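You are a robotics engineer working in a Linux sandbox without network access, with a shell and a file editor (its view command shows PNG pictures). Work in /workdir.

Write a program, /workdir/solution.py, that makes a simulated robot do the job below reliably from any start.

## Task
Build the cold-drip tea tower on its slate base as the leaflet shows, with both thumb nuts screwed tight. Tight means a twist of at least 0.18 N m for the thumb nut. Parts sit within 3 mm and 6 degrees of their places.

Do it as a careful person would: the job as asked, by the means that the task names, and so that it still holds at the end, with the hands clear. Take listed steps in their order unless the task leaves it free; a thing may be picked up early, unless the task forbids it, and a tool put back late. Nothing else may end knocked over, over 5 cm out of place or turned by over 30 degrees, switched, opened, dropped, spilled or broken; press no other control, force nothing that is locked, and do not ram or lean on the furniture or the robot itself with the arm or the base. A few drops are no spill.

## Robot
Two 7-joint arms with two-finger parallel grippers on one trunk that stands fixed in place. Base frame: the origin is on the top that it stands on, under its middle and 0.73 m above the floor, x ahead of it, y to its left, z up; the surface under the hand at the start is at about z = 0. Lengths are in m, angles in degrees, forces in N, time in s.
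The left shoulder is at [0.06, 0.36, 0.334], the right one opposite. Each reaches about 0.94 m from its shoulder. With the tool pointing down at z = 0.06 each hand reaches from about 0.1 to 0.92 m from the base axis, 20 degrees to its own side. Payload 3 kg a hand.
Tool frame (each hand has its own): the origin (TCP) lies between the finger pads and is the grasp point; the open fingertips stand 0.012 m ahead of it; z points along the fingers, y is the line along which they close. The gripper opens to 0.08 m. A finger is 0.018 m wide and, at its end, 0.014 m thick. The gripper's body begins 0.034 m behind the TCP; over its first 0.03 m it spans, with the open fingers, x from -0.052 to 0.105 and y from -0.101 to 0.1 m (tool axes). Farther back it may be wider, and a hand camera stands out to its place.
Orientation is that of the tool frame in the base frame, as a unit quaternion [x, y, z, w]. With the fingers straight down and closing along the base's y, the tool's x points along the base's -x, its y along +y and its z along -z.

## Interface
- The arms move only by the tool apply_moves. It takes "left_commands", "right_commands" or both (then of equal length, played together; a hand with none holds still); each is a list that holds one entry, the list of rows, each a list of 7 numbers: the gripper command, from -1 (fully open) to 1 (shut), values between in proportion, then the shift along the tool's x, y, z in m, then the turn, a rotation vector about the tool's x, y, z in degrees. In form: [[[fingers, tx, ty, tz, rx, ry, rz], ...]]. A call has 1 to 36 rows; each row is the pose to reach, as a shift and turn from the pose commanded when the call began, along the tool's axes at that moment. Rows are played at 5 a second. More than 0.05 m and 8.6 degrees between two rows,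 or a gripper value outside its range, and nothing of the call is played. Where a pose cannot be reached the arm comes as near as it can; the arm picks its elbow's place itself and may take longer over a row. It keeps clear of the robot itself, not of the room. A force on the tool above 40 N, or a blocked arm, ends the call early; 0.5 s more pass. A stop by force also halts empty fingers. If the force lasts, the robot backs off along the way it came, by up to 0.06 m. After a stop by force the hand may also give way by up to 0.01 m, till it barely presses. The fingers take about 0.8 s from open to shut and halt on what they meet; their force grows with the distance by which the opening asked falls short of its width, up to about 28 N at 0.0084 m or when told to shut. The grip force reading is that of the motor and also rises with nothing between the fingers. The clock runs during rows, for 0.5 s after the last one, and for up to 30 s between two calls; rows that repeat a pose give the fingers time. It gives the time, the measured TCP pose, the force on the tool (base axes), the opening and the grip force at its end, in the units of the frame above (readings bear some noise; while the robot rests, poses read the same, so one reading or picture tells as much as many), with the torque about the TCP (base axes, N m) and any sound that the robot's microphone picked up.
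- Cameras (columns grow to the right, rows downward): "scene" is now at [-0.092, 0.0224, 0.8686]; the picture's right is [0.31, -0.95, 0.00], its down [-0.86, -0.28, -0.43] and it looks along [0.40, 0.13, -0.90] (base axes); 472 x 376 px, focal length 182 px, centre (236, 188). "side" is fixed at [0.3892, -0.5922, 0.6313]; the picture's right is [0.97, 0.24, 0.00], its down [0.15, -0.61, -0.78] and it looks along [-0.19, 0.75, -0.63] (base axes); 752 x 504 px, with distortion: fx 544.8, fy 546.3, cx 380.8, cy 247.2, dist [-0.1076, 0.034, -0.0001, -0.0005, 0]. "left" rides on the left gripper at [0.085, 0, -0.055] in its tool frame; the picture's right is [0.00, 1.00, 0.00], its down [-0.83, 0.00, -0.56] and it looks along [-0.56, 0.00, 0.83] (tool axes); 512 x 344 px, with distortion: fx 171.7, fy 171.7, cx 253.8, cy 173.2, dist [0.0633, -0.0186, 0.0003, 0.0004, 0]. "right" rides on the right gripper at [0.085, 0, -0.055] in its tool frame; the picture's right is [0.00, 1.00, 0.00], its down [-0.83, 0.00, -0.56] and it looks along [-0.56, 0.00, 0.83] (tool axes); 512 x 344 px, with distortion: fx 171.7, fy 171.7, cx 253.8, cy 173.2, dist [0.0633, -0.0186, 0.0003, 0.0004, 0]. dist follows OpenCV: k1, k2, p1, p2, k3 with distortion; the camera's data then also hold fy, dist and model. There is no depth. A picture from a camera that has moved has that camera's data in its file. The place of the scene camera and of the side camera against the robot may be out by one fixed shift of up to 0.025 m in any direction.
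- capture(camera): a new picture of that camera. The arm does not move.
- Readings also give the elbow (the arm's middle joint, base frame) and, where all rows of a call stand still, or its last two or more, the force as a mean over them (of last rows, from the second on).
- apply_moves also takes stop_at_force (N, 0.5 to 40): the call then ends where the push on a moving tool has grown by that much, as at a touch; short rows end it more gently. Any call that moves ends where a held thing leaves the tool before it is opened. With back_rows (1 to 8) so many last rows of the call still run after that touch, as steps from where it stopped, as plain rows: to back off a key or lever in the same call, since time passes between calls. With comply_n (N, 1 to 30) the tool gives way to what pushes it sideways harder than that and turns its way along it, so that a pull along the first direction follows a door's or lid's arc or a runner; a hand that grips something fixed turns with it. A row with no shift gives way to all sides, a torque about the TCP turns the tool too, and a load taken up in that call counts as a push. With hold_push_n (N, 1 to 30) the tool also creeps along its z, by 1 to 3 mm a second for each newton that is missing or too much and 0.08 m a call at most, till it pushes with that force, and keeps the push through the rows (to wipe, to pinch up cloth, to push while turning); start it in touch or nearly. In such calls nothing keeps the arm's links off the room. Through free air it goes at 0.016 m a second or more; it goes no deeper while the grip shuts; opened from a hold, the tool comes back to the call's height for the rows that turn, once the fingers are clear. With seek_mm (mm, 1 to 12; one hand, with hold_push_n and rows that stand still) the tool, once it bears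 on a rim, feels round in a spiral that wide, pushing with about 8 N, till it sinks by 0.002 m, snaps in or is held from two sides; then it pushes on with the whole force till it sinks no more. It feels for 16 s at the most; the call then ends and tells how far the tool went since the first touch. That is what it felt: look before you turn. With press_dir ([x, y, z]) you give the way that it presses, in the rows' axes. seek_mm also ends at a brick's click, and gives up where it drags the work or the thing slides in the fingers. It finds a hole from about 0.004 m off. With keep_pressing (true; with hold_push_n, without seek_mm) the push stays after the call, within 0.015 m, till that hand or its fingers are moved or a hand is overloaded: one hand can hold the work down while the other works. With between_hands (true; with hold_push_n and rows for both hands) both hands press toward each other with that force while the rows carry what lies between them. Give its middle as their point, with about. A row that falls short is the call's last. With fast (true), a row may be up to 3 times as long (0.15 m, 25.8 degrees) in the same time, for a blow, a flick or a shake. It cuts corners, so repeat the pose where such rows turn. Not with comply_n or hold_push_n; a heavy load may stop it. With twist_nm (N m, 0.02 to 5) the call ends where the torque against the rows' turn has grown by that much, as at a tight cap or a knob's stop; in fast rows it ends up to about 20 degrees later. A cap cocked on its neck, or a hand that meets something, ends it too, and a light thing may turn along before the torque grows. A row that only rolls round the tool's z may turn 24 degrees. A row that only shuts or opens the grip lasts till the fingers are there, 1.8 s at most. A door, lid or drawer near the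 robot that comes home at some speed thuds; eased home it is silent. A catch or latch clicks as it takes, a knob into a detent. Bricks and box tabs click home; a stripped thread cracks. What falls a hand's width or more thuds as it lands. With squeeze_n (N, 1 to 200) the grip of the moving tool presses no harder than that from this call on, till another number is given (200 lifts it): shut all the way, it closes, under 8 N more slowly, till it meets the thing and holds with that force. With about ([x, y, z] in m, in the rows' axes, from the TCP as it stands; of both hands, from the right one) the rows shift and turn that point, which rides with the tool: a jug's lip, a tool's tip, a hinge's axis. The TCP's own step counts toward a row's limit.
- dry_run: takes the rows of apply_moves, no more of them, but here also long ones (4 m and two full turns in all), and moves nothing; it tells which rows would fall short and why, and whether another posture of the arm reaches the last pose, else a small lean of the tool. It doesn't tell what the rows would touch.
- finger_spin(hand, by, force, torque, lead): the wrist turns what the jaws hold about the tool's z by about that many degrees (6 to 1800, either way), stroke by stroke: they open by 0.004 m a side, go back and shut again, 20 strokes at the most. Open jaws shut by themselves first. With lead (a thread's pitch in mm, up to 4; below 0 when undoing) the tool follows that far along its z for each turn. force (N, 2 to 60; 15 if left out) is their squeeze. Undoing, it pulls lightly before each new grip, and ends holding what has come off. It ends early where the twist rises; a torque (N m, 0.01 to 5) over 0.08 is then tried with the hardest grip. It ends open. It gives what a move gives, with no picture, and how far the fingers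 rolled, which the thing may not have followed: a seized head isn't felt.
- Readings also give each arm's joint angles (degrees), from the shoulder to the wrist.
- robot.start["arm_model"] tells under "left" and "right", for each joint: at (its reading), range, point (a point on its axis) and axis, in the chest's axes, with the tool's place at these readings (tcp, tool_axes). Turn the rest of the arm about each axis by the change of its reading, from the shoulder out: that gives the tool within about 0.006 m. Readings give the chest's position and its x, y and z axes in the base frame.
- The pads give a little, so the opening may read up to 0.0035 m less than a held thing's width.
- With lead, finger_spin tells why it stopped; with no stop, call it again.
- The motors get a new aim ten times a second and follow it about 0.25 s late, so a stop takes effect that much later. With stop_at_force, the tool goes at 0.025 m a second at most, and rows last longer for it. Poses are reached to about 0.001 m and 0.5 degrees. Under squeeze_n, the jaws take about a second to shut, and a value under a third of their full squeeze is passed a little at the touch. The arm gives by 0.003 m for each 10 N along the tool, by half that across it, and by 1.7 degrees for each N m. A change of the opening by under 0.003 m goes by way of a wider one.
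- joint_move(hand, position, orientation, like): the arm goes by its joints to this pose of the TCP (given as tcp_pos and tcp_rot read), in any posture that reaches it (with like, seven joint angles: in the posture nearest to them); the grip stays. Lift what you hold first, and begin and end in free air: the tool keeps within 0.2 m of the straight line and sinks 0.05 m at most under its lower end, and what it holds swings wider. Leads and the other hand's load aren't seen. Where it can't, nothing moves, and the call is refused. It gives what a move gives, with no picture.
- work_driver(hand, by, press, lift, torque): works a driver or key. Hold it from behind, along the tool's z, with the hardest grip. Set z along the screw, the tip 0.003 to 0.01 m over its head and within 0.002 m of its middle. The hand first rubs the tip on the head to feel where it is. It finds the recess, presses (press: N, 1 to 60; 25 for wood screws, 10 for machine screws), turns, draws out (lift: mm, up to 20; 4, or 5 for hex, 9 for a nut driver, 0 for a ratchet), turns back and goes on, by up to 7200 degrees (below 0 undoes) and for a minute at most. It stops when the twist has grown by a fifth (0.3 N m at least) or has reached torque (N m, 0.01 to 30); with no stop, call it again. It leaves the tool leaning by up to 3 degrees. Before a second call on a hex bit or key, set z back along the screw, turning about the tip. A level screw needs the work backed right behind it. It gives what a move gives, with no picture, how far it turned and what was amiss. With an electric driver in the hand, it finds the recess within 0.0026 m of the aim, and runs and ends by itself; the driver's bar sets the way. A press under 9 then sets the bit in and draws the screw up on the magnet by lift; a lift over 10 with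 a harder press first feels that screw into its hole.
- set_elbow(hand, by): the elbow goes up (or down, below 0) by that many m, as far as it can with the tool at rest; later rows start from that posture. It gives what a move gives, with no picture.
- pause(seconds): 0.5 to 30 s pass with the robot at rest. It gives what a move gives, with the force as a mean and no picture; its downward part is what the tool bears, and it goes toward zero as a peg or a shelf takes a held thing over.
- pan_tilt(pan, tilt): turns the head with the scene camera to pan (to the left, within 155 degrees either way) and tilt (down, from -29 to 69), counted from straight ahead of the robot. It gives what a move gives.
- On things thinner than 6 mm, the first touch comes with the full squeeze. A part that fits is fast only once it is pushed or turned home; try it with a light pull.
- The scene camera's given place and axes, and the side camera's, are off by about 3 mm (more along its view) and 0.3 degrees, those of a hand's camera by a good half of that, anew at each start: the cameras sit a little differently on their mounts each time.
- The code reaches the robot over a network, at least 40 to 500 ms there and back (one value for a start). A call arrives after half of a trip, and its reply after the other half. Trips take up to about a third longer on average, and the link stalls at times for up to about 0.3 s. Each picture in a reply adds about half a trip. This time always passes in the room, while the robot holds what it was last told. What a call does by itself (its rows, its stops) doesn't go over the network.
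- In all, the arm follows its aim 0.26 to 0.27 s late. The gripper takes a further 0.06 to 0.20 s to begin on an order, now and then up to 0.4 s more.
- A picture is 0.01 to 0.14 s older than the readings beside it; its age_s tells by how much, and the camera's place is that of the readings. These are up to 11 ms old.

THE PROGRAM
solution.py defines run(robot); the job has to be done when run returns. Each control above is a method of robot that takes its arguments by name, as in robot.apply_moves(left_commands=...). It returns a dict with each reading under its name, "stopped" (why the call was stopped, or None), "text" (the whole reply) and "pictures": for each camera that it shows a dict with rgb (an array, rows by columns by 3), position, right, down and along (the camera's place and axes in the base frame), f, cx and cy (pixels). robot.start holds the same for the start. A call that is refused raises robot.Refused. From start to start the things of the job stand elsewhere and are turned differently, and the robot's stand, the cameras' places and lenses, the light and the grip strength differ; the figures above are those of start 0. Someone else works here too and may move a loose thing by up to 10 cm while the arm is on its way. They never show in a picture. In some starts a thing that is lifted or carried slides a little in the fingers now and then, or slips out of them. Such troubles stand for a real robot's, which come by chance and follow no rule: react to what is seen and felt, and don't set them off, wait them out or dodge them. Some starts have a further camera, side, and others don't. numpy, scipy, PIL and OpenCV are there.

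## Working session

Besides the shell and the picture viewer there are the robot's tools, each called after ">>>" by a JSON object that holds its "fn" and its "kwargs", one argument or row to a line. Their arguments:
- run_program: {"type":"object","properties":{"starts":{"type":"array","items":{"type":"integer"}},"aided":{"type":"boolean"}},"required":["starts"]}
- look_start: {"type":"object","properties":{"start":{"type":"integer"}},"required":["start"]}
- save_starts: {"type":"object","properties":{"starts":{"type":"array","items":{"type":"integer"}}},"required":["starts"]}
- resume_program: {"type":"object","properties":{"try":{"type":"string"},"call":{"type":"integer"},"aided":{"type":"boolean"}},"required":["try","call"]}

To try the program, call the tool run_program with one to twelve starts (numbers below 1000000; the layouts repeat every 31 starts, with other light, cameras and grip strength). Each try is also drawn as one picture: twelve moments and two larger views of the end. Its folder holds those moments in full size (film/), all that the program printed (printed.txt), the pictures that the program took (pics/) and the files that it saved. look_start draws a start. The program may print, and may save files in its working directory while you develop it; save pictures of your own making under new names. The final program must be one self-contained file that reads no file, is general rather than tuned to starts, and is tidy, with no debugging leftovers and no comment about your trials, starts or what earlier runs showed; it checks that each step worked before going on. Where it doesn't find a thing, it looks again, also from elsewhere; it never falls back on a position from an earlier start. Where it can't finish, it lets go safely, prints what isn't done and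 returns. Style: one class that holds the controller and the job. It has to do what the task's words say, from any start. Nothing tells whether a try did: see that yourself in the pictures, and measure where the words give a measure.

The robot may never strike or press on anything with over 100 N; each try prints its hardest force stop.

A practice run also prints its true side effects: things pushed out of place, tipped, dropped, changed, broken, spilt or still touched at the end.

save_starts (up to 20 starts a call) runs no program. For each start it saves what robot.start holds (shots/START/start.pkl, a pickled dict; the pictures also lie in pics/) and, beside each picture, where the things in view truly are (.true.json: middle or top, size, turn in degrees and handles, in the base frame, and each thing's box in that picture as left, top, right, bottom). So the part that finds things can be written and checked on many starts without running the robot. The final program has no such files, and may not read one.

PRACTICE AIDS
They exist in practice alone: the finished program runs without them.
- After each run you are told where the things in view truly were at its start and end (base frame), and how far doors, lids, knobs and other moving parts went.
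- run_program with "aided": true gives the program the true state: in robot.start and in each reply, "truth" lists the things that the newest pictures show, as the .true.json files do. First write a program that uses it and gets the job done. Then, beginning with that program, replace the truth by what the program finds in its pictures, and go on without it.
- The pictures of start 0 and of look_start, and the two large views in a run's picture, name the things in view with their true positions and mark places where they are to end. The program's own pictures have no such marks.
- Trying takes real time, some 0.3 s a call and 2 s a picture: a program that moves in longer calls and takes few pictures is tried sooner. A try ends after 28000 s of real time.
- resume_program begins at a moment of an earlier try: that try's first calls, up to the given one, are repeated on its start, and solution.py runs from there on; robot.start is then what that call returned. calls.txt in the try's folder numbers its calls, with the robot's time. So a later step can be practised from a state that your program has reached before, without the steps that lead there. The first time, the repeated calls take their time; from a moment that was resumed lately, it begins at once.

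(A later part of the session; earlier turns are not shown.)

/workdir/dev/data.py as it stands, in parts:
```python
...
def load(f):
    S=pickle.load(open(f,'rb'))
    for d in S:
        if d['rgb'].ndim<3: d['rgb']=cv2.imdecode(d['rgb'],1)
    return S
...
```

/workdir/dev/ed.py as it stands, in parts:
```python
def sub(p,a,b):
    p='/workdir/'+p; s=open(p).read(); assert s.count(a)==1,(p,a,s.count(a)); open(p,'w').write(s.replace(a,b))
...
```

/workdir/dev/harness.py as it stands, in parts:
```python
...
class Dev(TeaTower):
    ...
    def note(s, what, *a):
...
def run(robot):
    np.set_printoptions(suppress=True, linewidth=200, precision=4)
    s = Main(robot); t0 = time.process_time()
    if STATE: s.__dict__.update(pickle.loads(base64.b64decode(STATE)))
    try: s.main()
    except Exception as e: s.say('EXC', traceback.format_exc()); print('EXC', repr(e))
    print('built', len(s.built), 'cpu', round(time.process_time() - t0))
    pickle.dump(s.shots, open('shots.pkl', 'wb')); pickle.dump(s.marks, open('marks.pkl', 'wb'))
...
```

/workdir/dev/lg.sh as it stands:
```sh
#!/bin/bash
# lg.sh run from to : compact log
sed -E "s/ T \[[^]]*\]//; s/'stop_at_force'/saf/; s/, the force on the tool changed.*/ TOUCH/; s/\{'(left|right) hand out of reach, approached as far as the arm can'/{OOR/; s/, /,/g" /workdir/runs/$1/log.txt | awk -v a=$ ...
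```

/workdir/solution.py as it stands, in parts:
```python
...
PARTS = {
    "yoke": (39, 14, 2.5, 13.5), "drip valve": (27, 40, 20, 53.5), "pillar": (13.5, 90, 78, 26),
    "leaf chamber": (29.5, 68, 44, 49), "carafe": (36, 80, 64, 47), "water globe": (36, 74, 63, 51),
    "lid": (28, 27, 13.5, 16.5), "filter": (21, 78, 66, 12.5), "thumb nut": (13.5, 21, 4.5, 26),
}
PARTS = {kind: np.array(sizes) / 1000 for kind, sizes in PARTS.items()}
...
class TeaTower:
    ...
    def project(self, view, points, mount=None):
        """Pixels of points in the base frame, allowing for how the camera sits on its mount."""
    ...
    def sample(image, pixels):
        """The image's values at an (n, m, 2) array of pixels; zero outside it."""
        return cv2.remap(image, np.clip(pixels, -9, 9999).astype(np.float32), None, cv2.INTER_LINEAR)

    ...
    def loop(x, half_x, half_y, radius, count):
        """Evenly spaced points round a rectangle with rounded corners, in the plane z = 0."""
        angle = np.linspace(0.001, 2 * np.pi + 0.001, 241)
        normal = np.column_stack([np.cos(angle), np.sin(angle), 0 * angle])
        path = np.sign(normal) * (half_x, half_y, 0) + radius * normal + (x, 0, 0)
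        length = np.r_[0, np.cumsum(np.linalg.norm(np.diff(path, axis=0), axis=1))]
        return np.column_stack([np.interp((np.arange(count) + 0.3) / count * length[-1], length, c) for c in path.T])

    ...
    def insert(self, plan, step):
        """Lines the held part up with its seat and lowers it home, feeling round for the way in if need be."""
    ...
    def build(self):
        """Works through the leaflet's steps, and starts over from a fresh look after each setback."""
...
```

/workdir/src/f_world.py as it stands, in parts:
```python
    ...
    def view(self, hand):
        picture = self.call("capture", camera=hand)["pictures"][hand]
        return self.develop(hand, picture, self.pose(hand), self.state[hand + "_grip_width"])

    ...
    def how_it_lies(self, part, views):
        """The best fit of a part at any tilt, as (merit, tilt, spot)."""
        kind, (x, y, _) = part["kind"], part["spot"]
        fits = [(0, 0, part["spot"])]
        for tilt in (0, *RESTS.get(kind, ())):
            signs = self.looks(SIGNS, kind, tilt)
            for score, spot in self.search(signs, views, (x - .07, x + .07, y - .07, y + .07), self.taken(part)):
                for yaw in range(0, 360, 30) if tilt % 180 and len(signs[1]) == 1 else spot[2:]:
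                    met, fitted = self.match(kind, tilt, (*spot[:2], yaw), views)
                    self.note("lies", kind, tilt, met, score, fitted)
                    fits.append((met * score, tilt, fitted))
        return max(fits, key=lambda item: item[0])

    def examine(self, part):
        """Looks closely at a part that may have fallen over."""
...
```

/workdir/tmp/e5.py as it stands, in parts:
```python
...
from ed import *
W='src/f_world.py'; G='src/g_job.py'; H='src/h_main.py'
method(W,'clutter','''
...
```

View /workdir/tmp/a.png

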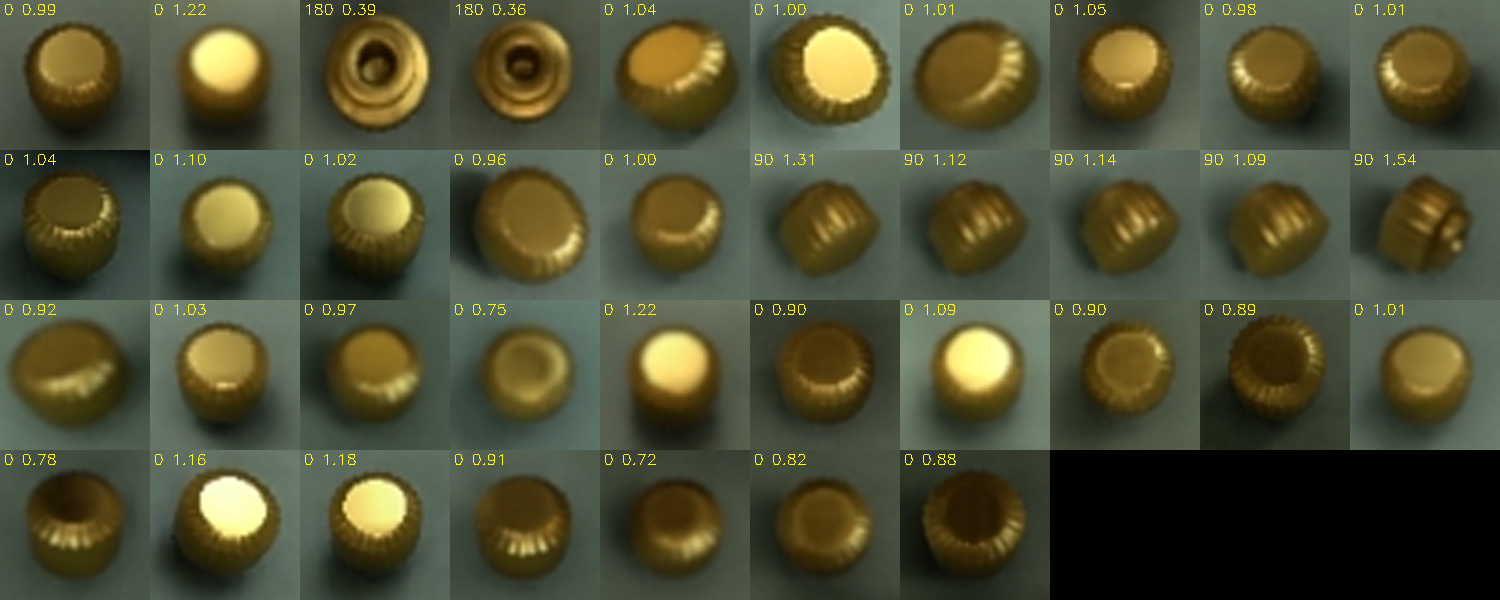

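```bash
cd /workdir; cat > tmp/e10.py <<'P'
import sys; sys.path.insert(0,'dev')
from ed import *
W='src/f_world.py'
sub(W,'''        return max(fits, key=lambda item: item[0])

    def examine''','''        merit, tilt, spot = max(fits, key=lambda item: item[0])
        if kind == "thumb nut" and tilt != 90:
            # Its outline is much the same either way up, but upside down it shows its dark hole.
            rings = np.array([self.loop(0, 0, 0, radius, 16) + (*spot[:2], PARTS[kind][1]) for radius in (0.003, 0.0072)])
            inner, outer = np.prod([self.sample(view["rgb"], self.project(view, rings)).mean((1, 2)) for view in views], axis=0)
            self.note("hole", (inner / outer) ** (1 / len(views)))
            tilt = 180 if inner < 0.58 ** len(views) * outer else 0
        return merit, tilt, spot

    def examine''')
P
python3 tmp/e10.py; cat > dev/res2.sh <<'P'
#!/bin/bash
# res2.sh run main.py : build with the belief of that run's last picture
cd /workdir; python3 - "$@" <<'Q'
import sys,pickle,base64
b=pickle.load(open(f'/workdir/runs/{sys.argv[1]}/shots.pkl','rb'))[-1]['belief']
open('/workdir/tmp/state.py','w').write(f"STATE = {base64.b64encode(pickle.dumps(b))!r}\n")
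Q
shift 1; dev/build.sh dev/harness.py "$@" tmp/state.py
P
chmod +x dev/res2.sh; cat > dev/m_right.py <<'P'
class Main(Dev):
    def main(s):
        s.loose=[]; s.upset=set(PARTS); s.run()
P
dev/res2.sh 024_start4 dev/m_right.py; python3 -m pyflakes solution.py 2>/dev/null | head
```

```text
(no output)
```

>>> {"fn": "resume_program", "kwargs": {
  "try": "024_start4",
  "call": 279,
  "aided": true
}}

```text
start 4: the program ran to its end; ended at 3030 s after 831 calls; force stops 0; side effects: none; picture: runs/027_start4/film.png
truly, at the start (base frame, m): slate base middle [0.235, -0.042, 0.07], turned -162.0 degrees; carafe middle [0.284, 0.195, 0.04], turned 60.0 degrees; pillar middle [0.152, 0.203, 0.045], turned -84.0 degrees; pillar middle [0.213, -0.172, 0.045], turned 152.0 degrees; yoke middle [0.475, 0.208, 0.007], turned -87.0 degrees; leaf chamber middle [0.319, 0.352, 0.034], turned 97.0 degrees; filter middle [0.43, -0.17, 0.039], turned 101.0 degrees; drip valve middle [0.37, -0.26, 0.02], turned 7.0 degrees; water globe middle [0.414, -0.061, 0.037], turned 96.0 degrees; globe lid middle [0.278, -0.278, 0.014], turned 162.0 degrees; thumb nut middle [0.429, 0.059, 0.011], turned -24.0 degrees; thumb nut middle [0.547, -0.278, 0.011], turned 107.0 degrees; leaflet middle [0.639, -0.02, 0.133], turned -90.0 degrees
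truly, at the end (base frame, m): slate base middle [0.235, -0.04, 0.07], turned -164.0 degrees; carafe middle [0.235, -0.04, 0.06], turned -130.0 degrees; pillar middle [0.167, -0.059, 0.065], turned 140.0 degrees; pillar middle [0.302, -0.021, 0.065], turned 91.0 degrees; yoke middle [0.235, -0.04, 0.117], turned -164.0 degrees; leaf chamber middle [0.236, -0.04, 0.138], turned 167.0 degrees; filter middle [0.435, -0.166, 0.014], turned 151.0 degrees; drip valve middle [0.311, -0.269, 0.02], turned 8.0 degrees; water globe middle [0.359, -0.125, 0.037], turned 96.0 degrees; globe lid middle [0.188, -0.278, 0.014], turned 163.0 degrees; thumb nut middle [0.167, -0.059, 0.134], turned 51.0 degrees; thumb nut middle [0.302, -0.021, 0.134], turned 163.0 degrees
Setback: the filter was in the fingers' way
Setback: the filter is not where it seemed to be
Setback: the filter was in the fingers' way
Setback: the filter was in the fingers' way
Setback: the filter was in the fingers' way
Setback: the filter is not where it seemed to be
Setback: the filter was in the fingers' way
Not done: fit the filter, fit the drip valve, fit the water globe, fit the lid
built 7 cpu 120
```

```bash
cd /workdir && ls && wc -l src/* && W=200 dev/lg.sh 027_start4 0 400 | tail -150
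```

```text
dev
pics
runs
shots
solution.py
src
start0
tmp
   44 src/a_head.py
   83 src/b_shapes.py
   19 src/c_init.py
  261 src/d_motion.py
  235 src/e_vision.py
  329 src/f_world.py
  355 src/g_job.py
  189 src/h_main.py
    4 src/z_run.py.txt
 1519 total
 294 1413.3     r 13r {saf: 3} p [374.2,180.2,14.9] [-0.0,-25.0] F [-0.6,-0.5,0.0] w 0.0264 30.1 q [76,43,-16,112,-39,19,102] stopped in row 13 (right hand): the force on the tool changed by as much a
 295 1415.0     r 1r  p [374.3,180.1,14.9] [-0.0,-25.0] F [0.3,-0.2,0.1] w 0.0402 0.0 q [76,43,-16,112,-39,19,102]  
 296 1417.4     r 7r  p [374.4,179.5,113.6] [-0.0,-25.0] F [-0.5,0.4,-0.6] w 0.0404 0.0 q [75,29,-13,117,-36,28,95]  
 296 1417.4 MARK ===== ('thumb nut',-0.07,0.139,0.131)
 297 1420.2     r 9r  p [417.4,185.2,124.1] [9.2,9.9] F [-0.4,0.1,0.0] w 0.0803 0.0 q [45,37,11,97,0,54,46]  
 298 1421.6     r joint_move  p [417.9,186.3,125.1] [9.2,9.9] F [-0.9,-0.2,-0.3] w 0.0803 0.1 q [54,36,2,97,7,54,41]  
 299 1423.6     r 5r  p [417.1,186.1,52.4] [9.1,9.9] F [0.4,0.3,-0.3] w 0.0803 0.0 q [53,44,2,96,7,48,41]  
 301 1426.2     r 5r  p [418.5,185.8,124.4] [9.1,9.9] F [-0.5,-0.7,0.3] w 0.0803 0.1 q [53,36,2,97,7,54,42]  
 302 1431.2     r 20r  p [367.0,216.9,125.2] [109.2,10.1] F [0.1,0.6,0.9] w 0.0803 0.0 q [50,37,15,96,-20,57,-34]  
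 303 1432.7     r joint_move  p [367.3,216.4,125.0] [109.2,10.0] F [0.2,-0.8,-0.4] w 0.0803 0.2 q [62,36,1,96,-9,55,-40]  
 304 1434.6     r 5r  p [366.7,216.9,53.0] [109.2,10.1] F [-0.2,0.0,-0.2] w 0.0803 0.0 q [62,44,1,95,-11,48,-38]  
 306 1437.2     r 5r  p [367.0,216.8,124.4] [109.2,10.1] F [0.2,-0.3,0.4] w 0.0803 0.0 q [62,36,2,96,-10,55,-39]  
 306 1437.2 LIES thumb nut 0 0.3826 0.9302 [ 0.3793  0.1777 -0.0363]
 306 1437.2 LIES thumb nut 90 0.7987 0.9302 [ 0.3789  0.1778 -0.7727]
 306 1437.2 LIES thumb nut 90 0.3334 0.9302 [ 0.3783  0.1774 30.7139]
 306 1437.2 LIES thumb nut 90 0.314 0.9302 [ 0.3795  0.1762 54.9013]
 306 1437.2 LIES thumb nut 90 0.2748 0.9302 [ 0.3811  0.1768 90.4481]
 306 1437.2 LIES thumb nut 90 0.3846 0.9302 [  0.3806   0.1775 121.8702]
 306 1437.2 LIES thumb nut 90 0.4644 0.9302 [  0.3807   0.1778 159.7758]
 306 1437.2 LIES thumb nut 90 0.539 0.9302 [   0.3794    0.1776 -179.8969]
 306 1437.2 LIES thumb nut 90 0.3788 0.9302 [   0.3805    0.1776 -156.8949]
 306 1437.2 LIES thumb nut 90 0.3154 0.9302 [   0.3789    0.1775 -116.6069]
 306 1437.2 LIES thumb nut 90 0.3807 0.9302 [  0.3804   0.1786 -82.6935]
 306 1437.2 LIES thumb nut 90 0.3946 0.9302 [  0.3803   0.1788 -53.2577]
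 306 1437.2 LIES thumb nut 90 0.3095 0.9302 [  0.3786   0.178  -29.5918]
 306 1437.2 LIES thumb nut 180 0.3677 0.9302 [ 0.38    0.1781 -1.3593]
 306 1437.2 EXAMINED thumb nut 90 [ 0.3789  0.1778 -0.7727] err [0.9,-0.2] z [-0.005,0.033] tilt 90
 306 1437.2 PLAN left lean -25 yaws 180.0 None relay [array([0.38,0.16,0.  ]),0,np.int64(55),np.float64(70.0)] at [378.9,177.8] 90
 307 1446.4     r 36r  p [573.5,-543.9,328.3] [4.7,5.0] F [-0.5,0.6,0.2] w 0.0803 0.0 q [15,3,-35,115,0,67,-24]  
 308 1453.7     r 32r  p [-49.9,-780.1,359.2] [-104.7,0.1] F [0.0,0.5,0.3] w 0.0803 0.0 q [-43,-38,-53,135,-31,72,25]  
 309 1455.7     r joint_move  p [-50.1,-780.3,359.7] [-104.5,0.0] F [0.3,-0.7,0.8] w 0.0803 0.1 q [-71,-24,-30,136,-13,66,11]  
 310 1457.6     r joint_move  p [-50.0,-780.0,360.0] [-104.8,-0.3] F [0.5,0.3,-0.3] w 0.0803 0.0 q [-102,-21,-3,137,-1,64,1]  
 311 1465.9     l 36r  p [444.4,347.6,163.6] [-122.7,-19.6] F [-0.8,0.4,-0.2] w 0.0458 0.1 q [-21,-4,18,150,23,48,-143]  
 312 1469.4     l 13r  p [386.6,177.1,118.1] [179.3,-25.1] F [0.1,0.9,0.5] w 0.0458 0.2 q [-6,7,31,145,8,52,-162]  
 313 1471.4     l joint_move  p [385.4,177.7,116.4] [179.5,-25.1] F [0.1,-0.4,-0.3] w 0.0458 0.1 q [18,6,7,145,12,52,-165]  
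 314 1471.4 SEEN thumb nut 0.012 0.9437 0.8696
 314 1471.4 FIND thumb nut True moved [-1.0,0.8] err [-0.0,0.6] z [-0.005,0.033] tilt 90
 315 1474.0     l 5r  p [384.6,177.2,46.4] [179.5,-25.2] F [-1.0,0.5,0.4] w 0.0458 0.0 q [22,18,4,144,14,42,-167]  
 316 1476.9     l 10r {saf: 3} p [384.6,178.7,17.2] [179.5,-25.1] F [0.5,-0.3,0.2] w 0.0458 0.0 q [22,23,4,143,15,38,-168]  
 317 1478.0     l 1r  p [384.4,178.7,17.2] [179.5,-25.1] F [0.6,-0.7,0.4] w 0.0458 0.1 q [22,23,4,143,15,38,-168]  
 318 1479.6     l 1r {'squeeze_n': 200} p [384.4,178.7,17.2] [179.5,-25.1] F [0.4,-0.1,0.2] w 0.026 29.9 q [22,23,4,143,15,38,-168]  
 320 1482.6     l 7r  p [383.8,177.9,116.4] [179.5,-25.1] F [-0.1,0.2,-1.3] w 0.0259 30.0 q [21,6,5,146,13,52,-165]  
 321 1490.9     l 36r  p [381.4,164.7,140.2] [20.4,39.1] F [1.1,0.2,-0.4] w 0.0259 30.1 q [4,8,16,140,25,65,24]  
 322 1494.6     l 14r  p [380.3,162.0,117.8] [69.8,55.0] F [0.9,-0.7,-0.5] w 0.026 30.1 q [-2,8,14,152,68,58,24]  
 323 1496.1     l joint_move  p [380.5,161.5,117.5] [69.8,55.0] F [0.9,-1.0,-0.8] w 0.026 29.8 q [11,8,1,151,69,60,23]  
 324 1500.2     l 16r {saf: 3} p [380.5,162.3,37.3] [70.2,55.0] F [-0.2,-0.1,-1.2] w 0.026 29.7 q [11,24,2,146,76,56,12]  
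 325 1503.5     l 13r {saf: 3} p [381.5,162.1,18.9] [70.2,55.0] F [0.0,0.0,0.5] w 0.026 30.3 q [11,27,2,144,77,56,10] stopped in row 12 (left hand): the force on the tool changed by as much as was ask
 326 1504.8     l 1r  p [381.5,162.1,18.8] [70.2,55.0] F [0.1,-0.1,0.0] w 0.0396 0.1 q [11,27,2,144,77,56,10]  
 327 1507.1     l 7r  p [380.3,162.1,119.1] [70.2,55.0] F [-0.5,-1.1,-0.1] w 0.0396 0.2 q [11,8,1,152,70,60,23]  
 327 1507.1 MARK ===== ('thumb nut',-0.07,0.139,0.131)
 328 1515.1     l 35r  p [-49.1,780.3,359.3] [104.5,-0.1] F [0.1,0.2,-0.1] w 0.0396 0.1 q [-52,-32,-47,136,-24,69,20]  
 329 1517.7     l joint_move  p [-50.0,779.8,359.7] [104.8,-0.1] F [-0.3,-0.2,-0.5] w 0.0396 0.0 q [-102,-21,-3,137,-1,64,1]  
 330 1526.2     r 36r  p [631.3,-318.5,286.6] [-28.1,7.0] F [-0.6,0.8,-0.5] w 0.0803 0.0 q [-44,15,50,111,-9,65,38]  
 331 1532.5     r 27r  p [416.6,165.6,126.2] [8.6,9.9] F [1.7,-0.4,0.3] w 0.0803 0.1 q [13,46,49,100,-31,58,64]  
 332 1535.0     r joint_move  p [418.0,165.3,125.3] [8.5,10.2] F [0.3,-0.2,-0.1] w 0.0803 0.1 q [53,34,2,101,8,53,40]  
 333 1537.0     r 5r  p [419.4,166.6,51.7] [8.5,10.2] F [0.5,0.2,0.5] w 0.0803 0.1 q [52,42,2,100,8,46,39]  
 335 1539.7     r 5r  p [417.7,165.2,124.3] [8.5,10.2] F [-0.1,0.0,-0.9] w 0.0803 0.0 q [52,34,2,101,8,52,40]  
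 336 1544.5     r 19r  p [367.9,196.0,125.0] [108.4,10.2] F [0.2,0.6,0.0] w 0.0803 0.1 q [49,34,15,101,-19,55,-34]  
 337 1546.0     r joint_move  p [367.9,196.8,125.0] [108.4,10.1] F [0.4,0.2,-0.3] w 0.0803 0.0 q [62,34,1,101,-10,53,-40]  
 338 1547.9     r 5r  p [368.5,197.2,52.0] [108.4,10.2] F [1.0,-0.1,0.4] w 0.0803 0.0 q [62,42,1,100,-11,46,-38]  
 340 1550.5     r 5r  p [367.0,196.0,124.9] [108.4,10.0] F [0.7,0.9,-0.4] w 0.0803 0.0 q [61,33,2,101,-10,53,-39]  
 340 1550.5 LIES thumb nut 0 0.8829 0.9302 [0.3822 0.1616 0.0993]
 340 1550.5 LIES thumb nut 90 0.3979 0.9302 [ 0.3818  0.162  -0.3883]
 340 1550.5 LIES thumb nut 90 0.4446 0.9302 [ 0.3819  0.1613 34.4968]
 340 1550.5 LIES thumb nut 90 0.4385 0.9302 [ 0.3816  0.1609 59.7372]
 340 1550.5 LIES thumb nut 90 0.3943 0.9302 [ 0.3823  0.1612 88.6547]
 340 1550.5 LIES thumb nut 90 0.4613 0.9302 [  0.3826   0.1617 121.9877]
 340 1550.5 LIES thumb nut 90 0.5314 0.9302 [  0.3829   0.1615 151.8274]
 340 1550.5 LIES thumb nut 90 0.4182 0.9302 [  0.3827   0.1618 178.2078]
 340 1550.5 LIES thumb nut 90 0.4279 0.9302 [   0.3826    0.1616 -146.0113]
 340 1550.5 LIES thumb nut 90 0.44 0.9302 [   0.3823    0.1622 -119.1442]
 340 1550.5 LIES thumb nut 90 0.4244 0.9302 [  0.3822   0.1622 -94.7581]
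 340 1550.5 LIES thumb nut 90 0.4766 0.9302 [  0.382    0.1625 -56.8161]
 340 1550.5 LIES thumb nut 90 0.4994 0.9302 [  0.3817   0.1621 -30.4817]
 340 1550.5 LIES thumb nut 180 0.4852 0.9302 [ 0.3821  0.162  -0.8682]
 340 1550.5 HOLE 0.9227654
 340 1550.5 EXAMINED thumb nut 0 [0.3822 0.1616 0.0993] err [1.2,-0.4] z [0.0,0.021] tilt 0
 340 1550.5 PLAN left lean 0 yaws 330.0 270.0 relay None at [382.2,161.6] 0
 341 1559.7     r 36r  p [550.8,-572.9,329.5] [-0.3,4.8] F [0.8,0.4,-0.4] w 0.0803 0.1 q [12,1,-34,117,-2,67,-22]  
 342 1566.6     r 30r  p [-50.4,-781.1,358.9] [-104.8,0.1] F [-0.5,0.3,-0.8] w 0.0803 0.0 q [-42,-37,-54,135,-31,72,26]  
 343 1568.5     r joint_move  p [-50.3,-779.9,359.8] [-104.7,0.0] F [-0.5,0.1,-0.2] w 0.0803 0.0 q [-71,-24,-30,136,-13,66,11]  
 344 1570.5     r joint_move  p [-50.3,-780.0,360.0] [-104.5,-0.2] F [-0.5,0.7,0.0] w 0.0803 0.1 q [-102,-21,-3,137,-1,64,1]  
 345 1578.5     l 35r  p [382.5,161.6,116.8] [-30.0,-0.3] F [-0.5,0.7,-0.7] w 0.0457 0.0 q [-28,-3,61,160,7,21,-4]  
 346 1580.7     l joint_move  p [382.5,161.2,116.7] [-30.0,-0.1] F [-0.8,0.1,0.3] w 0.0457 0.1 q [-6,-2,38,160,3,21,-1]  
 347 1582.8     l joint_move  p [382.4,161.2,116.7] [-30.0,-0.3] F [0.3,0.4,0.7] w 0.0457 0.1 q [11,-2,21,160,2,21,0]  
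 348 1582.8 SEEN thumb nut 0.012 0.7346 0.8696
 348 1582.8 FIND thumb nut True moved [-2.0,2.0] err [-0.8,1.6] z [0.0,0.021] tilt 0
 349 1585.5     l 5r  p [381.3,164.9,46.4] [-29.9,-0.1] F [0.9,0.4,-0.3] w 0.0457 0.0 q [16,14,11,158,-19,8,15]  
 350 1585.5 SEEN thumb nut 0.012 0.7329 0.8696
 350 1585.5 FIND thumb nut True moved [0.3,-0.7] err [-0.5,0.9] z [0.0,0.021] tilt 0
 351 1587.3     l 1r  p [381.1,164.1,46.3] [-29.9,-0.1] F [0.5,0.4,-0.3] w 0.0457 0.1 q [16,14,11,158,-19,8,15]  
 352 1590.2     l 10r {saf: 3} p [380.0,163.3,16.6] [-30.0,-0.1] F [0.7,0.5,0.0] w 0.0457 0.0 q [22,20,4,156,-23,4,19]  
 353 1591.5     l 1r  p [380.0,163.4,16.7] [-29.9,-0.1] F [-0.1,-0.8,-0.7] w 0.0457 0.1 q [22,20,4,156,-23,4,19]  
 354 1593.3     l 1r {'squeeze_n': 200} p [380.0,163.4,16.7] [-29.9,-0.1] F [-0.2,0.9,-0.1] w 0.0263 30.1 q [22,20,4,156,-23,4,19]  
 356 1596.3     l 7r  p [380.2,162.7,116.2] [-29.9,-0.1] F [-0.7,-0.7,-0.6] w 0.0263 29.8 q [9,-2,23,161,2,21,0]  
 357 1601.8     l 22r  p [169.1,-63.8,181.8] [-71.4,-0.0] F [0.0,0.1,-0.7] w 0.0263 30.3 q [33,-5,43,149,6,35,0]  
 358 1604.1     l joint_move  p [168.9,-64.6,181.6] [-71.4,-0.0] F [0.2,0.1,-0.5] w 0.0263 29.9 q [65,-4,10,149,1,35,3]  
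 359 1604.1 BASEMET 0.6111
 359 1604.1 BASE [0.2358,-0.0418,18.7105] err [0.8,0.2] 0.7 z [0.0,0.139] tilt 0
 359 1604.1 HOLD thumb nut met 0.92 change [-0.1,-0.3,-0.6] [-0.0,0.4,-0.0] err [0.9,0.1,0.4] tilt 0
 359 1604.1 SLID 0.0006
 360 1606.0     l 1r  p [168.4,-63.4,181.1] [-71.4,-0.0] F [-0.1,-0.1,-0.3] w 0.0263 30.0 q [65,-4,10,149,1,35,3]  
 361 1607.3     l 2r  p [168.8,-63.7,163.5] [-71.4,-0.0] F [1.0,0.0,-0.2] w 0.0263 30.0 q [65,-1,11,149,0,32,4]  
 362 1607.3 BASEMET 0.611
 362 1607.3 BASE [0.2356,-0.0416,18.7341] err [0.6,0.4] 0.7 z [0.0,0.139] tilt 0
 362 1607.3 HOLD thumb nut met 0.87 change [-0.1,-0.4,-0.5] [-0.0,0.2,0.0] err [0.8,-0.0,-0.7] tilt 0
 362 1607.3 SLID 0.0005
 363 1609.2     l 1r  p [168.8,-63.4,162.5] [-71.4,-0.0] F [-0.6,0.2,-1.1] w 0.0263 30.2 q [65,-1,11,149,0,32,4]  
 364 1612.0     l 11r {saf: 4} p [168.1,-62.6,147.9] [-71.4,-0.0] F [-0.5,0.3,0.6] w 0.0263 30.7 q [65,1,11,150,0,30,5] stopped in row 9 (left hand): the force on the tool changed by as much as was as
 364 1612.0 LOWERED 0.0002 [0. 0. 0.]
 365 1613.8     l 1r  p [168.1,-62.6,147.9] [-71.4,-0.0] F [-0.9,0.3,-0.4] w 0.0403 0.0 q [65,1,11,150,0,30,5]  
 366 1615.6     l 4r  p [167.2,-62.8,208.8] [-71.4,-0.1] F [0.8,-0.4,-0.1] w 0.0403 0.0 q [65,-8,11,148,2,40,3]  
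 367 1615.6 PLACED thumb nut [0.6,-0.4] [0.131,0.152] tilt 0 yaw 72.0 -162.0
 367 1615.6 SHOWS thumb nut 0.7883 [-0.3248 -0.021  -0.183 ]
 367 1615.6 MARK screw
 368 1620.4     l 16r  p [169.7,-64.1,189.8] [9.6,0.2] F [0.1,-0.3,-0.5] w 0.0464 0.0 q [57,-5,18,148,3,37,83]  
 369 1621.9     l joint_move  p [169.5,-64.1,189.8] [9.5,0.2] F [0.2,-0.2,-0.7] w 0.0464 0.0 q [73,-5,2,148,1,37,84]  
 370 1621.9 BASEMET 0.6862
 370 1621.9 BASE [0.2356,-0.0411,18.4434] err [0.6,0.9] 0.4 z [0.0,0.139] tilt 0
 370 1621.9 SHOWS thumb nut 0.6402 [-0.0251 -0.2421  0.0876]
 371 1623.9     l 2r  p [169.3,-63.0,169.2] [9.5,0.2] F [-0.5,0.9,-0.2] w 0.0464 0.0 q [73,-2,3,149,0,33,85]  
 372 1626.7     l 9r {saf: 3} p [169.2,-63.8,144.2] [9.5,0.2] F [0.7,-0.5,-0.2] w 0.0464 0.1 q [72,2,3,149,0,29,85]  
 373 1636.6     l finger_spin {'by': 170.0,'lead': 1.25,'force': 10,'torque': 0.25} p [167.8,-64.3,143.6] [-160.5,0.2] F [-0.9,0.7,0.4] w 0.0417 0.0 q [64,2,11,149,-1,29,-84]  {'fingers rolled': 170.0
 374 1639.2     l 8r  p [168.2,-64.1,144.1] [10.0,-0.2] F [-0.1,0.1,-0.1] w 0.0397 0.0 q [65,2,11,149,-1,29,86]  
 375 1649.0     l finger_spin {'by': 170.0,'lead': 1.25,'force': 10,'torque': 0.25} p [168.9,-64.1,143.7] [-160.5,-0.1] F [0.7,-0.4,0.3] w 0.0413 0.0 q [58,2,18,149,-1,29,-84]  {'fingers rolled': 170.
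 376 1651.6     l 8r  p [169.4,-64.6,144.0] [9.8,-0.2] F [-0.6,0.6,0.4] w 0.0403 0.1 q [59,2,16,149,-2,29,87]  
 377 1661.2     l finger_spin {'by': 170.0,'lead': 1.25,'force': 10,'torque': 0.25} p [167.4,-64.2,144.0] [-160.3,-0.2] F [-0.2,0.3,-0.3] w 0.0416 0.1 q [52,2,24,149,-1,29,-84]  {'fingers rolled': 170
 378 1663.8     l 8r  p [169.0,-63.8,144.0] [9.8,0.2] F [0.4,0.3,0.7] w 0.0397 0.1 q [54,2,21,150,-1,29,86]  
 379 1673.2     l finger_spin {'by': 170.0,'lead': 1.25,'force': 10,'torque': 0.25} p [167.7,-63.8,143.1] [-161.0,0.1] F [0.1,0.2,1.0] w 0.0417 0.2 q [48,2,28,149,-2,29,-84]  {'fingers rolled': 170.0,
 380 1675.8     l 8r  p [168.1,-64.3,144.1] [10.0,0.0] F [0.3,-0.9,-0.5] w 0.0397 0.1 q [51,2,24,149,-2,29,87]  
 381 1685.5     l finger_spin {'by': 170.0,'lead': 1.25,'force': 10,'torque': 0.25} p [168.5,-63.7,143.3] [-160.1,0.1] F [-0.4,-0.2,-0.4] w 0.0411 0.0 q [45,2,30,149,-2,29,-83]  {'fingers rolled': 170
 382 1688.2     l 8r  p [167.7,-64.4,144.4] [9.6,0.2] F [0.6,-0.6,0.2] w 0.0399 0.2 q [48,2,27,149,-1,29,86]  
 383 1697.8     l finger_spin {'by': 170.0,'lead': 1.25,'force': 10,'torque': 0.25} p [168.6,-63.7,143.6] [-160.9,-0.1] F [0.0,0.1,-0.6] w 0.0419 0.1 q [42,2,33,149,-2,29,-84]  {'fingers rolled': 170.
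 384 1700.4     l 8r  p [169.0,-64.3,144.9] [10.0,-0.2] F [-1.2,-0.3,-0.1] w 0.0398 0.1 q [46,2,29,149,-2,29,87]  
 385 1709.8     l finger_spin {'by': 170.0,'lead': 1.25,'force': 10,'torque': 0.25} p [167.5,-64.0,144.5] [-160.5,-0.1] F [0.6,0.4,0.1] w 0.0416 0.1 q [40,2,35,149,-2,29,-83]  {'fingers rolled': 170.0
 386 1712.3     l 8r  p [168.2,-63.8,143.6] [9.9,-0.1] F [0.7,0.4,0.8] w 0.0401 0.0 q [45,2,31,150,-2,29,87]  
 387 1722.0     l finger_spin {'by': 170.0,'lead': 1.25,'force': 10,'torque': 0.25} p [168.1,-63.9,143.1] [-160.3,0.0] F [0.2,-0.3,0.1] w 0.0411 0.0 q [38,2,37,149,-3,29,-82]  {'fingers rolled': 170.0
 388 1724.5     l 8r  p [167.8,-63.4,144.3] [9.9,0.1] F [0.1,0.3,-0.9] w 0.0401 0.1 q [44,2,32,150,-2,29,87]  
 389 1733.9     l finger_spin {'by': 170.0,'lead': 1.25,'force': 10,'torque': 0.25} p [168.4,-63.5,144.5] [-160.9,0.1] F [-0.3,0.7,0.1] w 0.0418 0.1 q [38,2,37,150,-3,29,-83]  {'fingers rolled': 170.0
 390 1736.5     l 8r  p [169.0,-63.5,144.1] [10.1,0.1] F [0.6,0.1,-0.2] w 0.0398 0.0 q [43,2,32,149,-2,29,87]  
 391 1745.9     l finger_spin {'by': 170.0,'lead': 1.25,'force': 10,'torque': 0.25} p [167.4,-63.8,143.4] [-160.5,0.2] F [0.7,-0.2,0.3] w 0.0419 0.2 q [37,2,39,149,-3,29,-82]  {'fingers rolled': 170.0
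 392 1748.4     l 8r  p [167.5,-63.2,144.0] [10.3,-0.3] F [-0.3,-0.6,0.4] w 0.0398 0.0 q [42,2,33,149,-3,29,88]  
 393 1758.4     l finger_spin {'by': 170.0,'lead': 1.25,'force': 10,'torque': 0.25} p [168.5,-63.4,143.1] [-160.2,-0.1] F [-0.6,0.4,-0.6] w 0.041 0.2 q [36,2,39,150,-3,29,-82]  {'fingers rolled': 170.
 394 1761.0     l 8r  p [167.5,-63.9,144.5] [9.8,-0.2] F [-0.4,-0.4,0.7] w 0.0401 0.0 q [42,2,34,150,-3,29,88]  
 395 1770.3     l finger_spin {'by': 170.0,'lead': 1.25,'force': 10,'torque': 0.25} p [168.4,-63.2,144.5] [-160.5,0.0] F [-0.7,0.3,0.2] w 0.0417 0.0 q [36,2,39,150,-3,29,-83]  {'fingers rolled': 170.0
 396 1772.9     l 8r  p [168.3,-63.5,144.1] [9.6,-0.1] F [-0.1,-0.3,0.4] w 0.0397 0.1 q [42,2,34,149,-2,29,87]  
 397 1782.3     l finger_spin {'by': 170.0,'lead': 1.25,'force': 10,'torque': 0.25} p [167.5,-63.4,143.4] [-160.5,0.1] F [0.0,1.0,0.5] w 0.0424 0.0 q [35,2,40,150,-3,29,-82]  {'fingers rolled': 170.0,
 398 1785.0     l 8r  p [167.6,-63.5,143.8] [9.8,-0.2] F [-0.5,0.1,-0.5] w 0.0403 0.1 q [42,2,34,150,-3,28,88]  
 399 1795.2     l finger_spin {'by': 170.0,'lead': 1.25,'force': 10,'torque': 0.25} p [165.8,-62.3,145.2] [-160.8,0.1] F [-0.2,0.6,-0.3] w 0.0415 0.1 q [36,2,40,150,-2,29,-83]  {'fingers rolled': 170.
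 400 1797.8     l 8r  p [167.1,-62.6,144.3] [10.0,0.2] F [0.1,0.6,0.4] w 0.0398 0.0 q [41,2,35,150,-2,29,87]  
```

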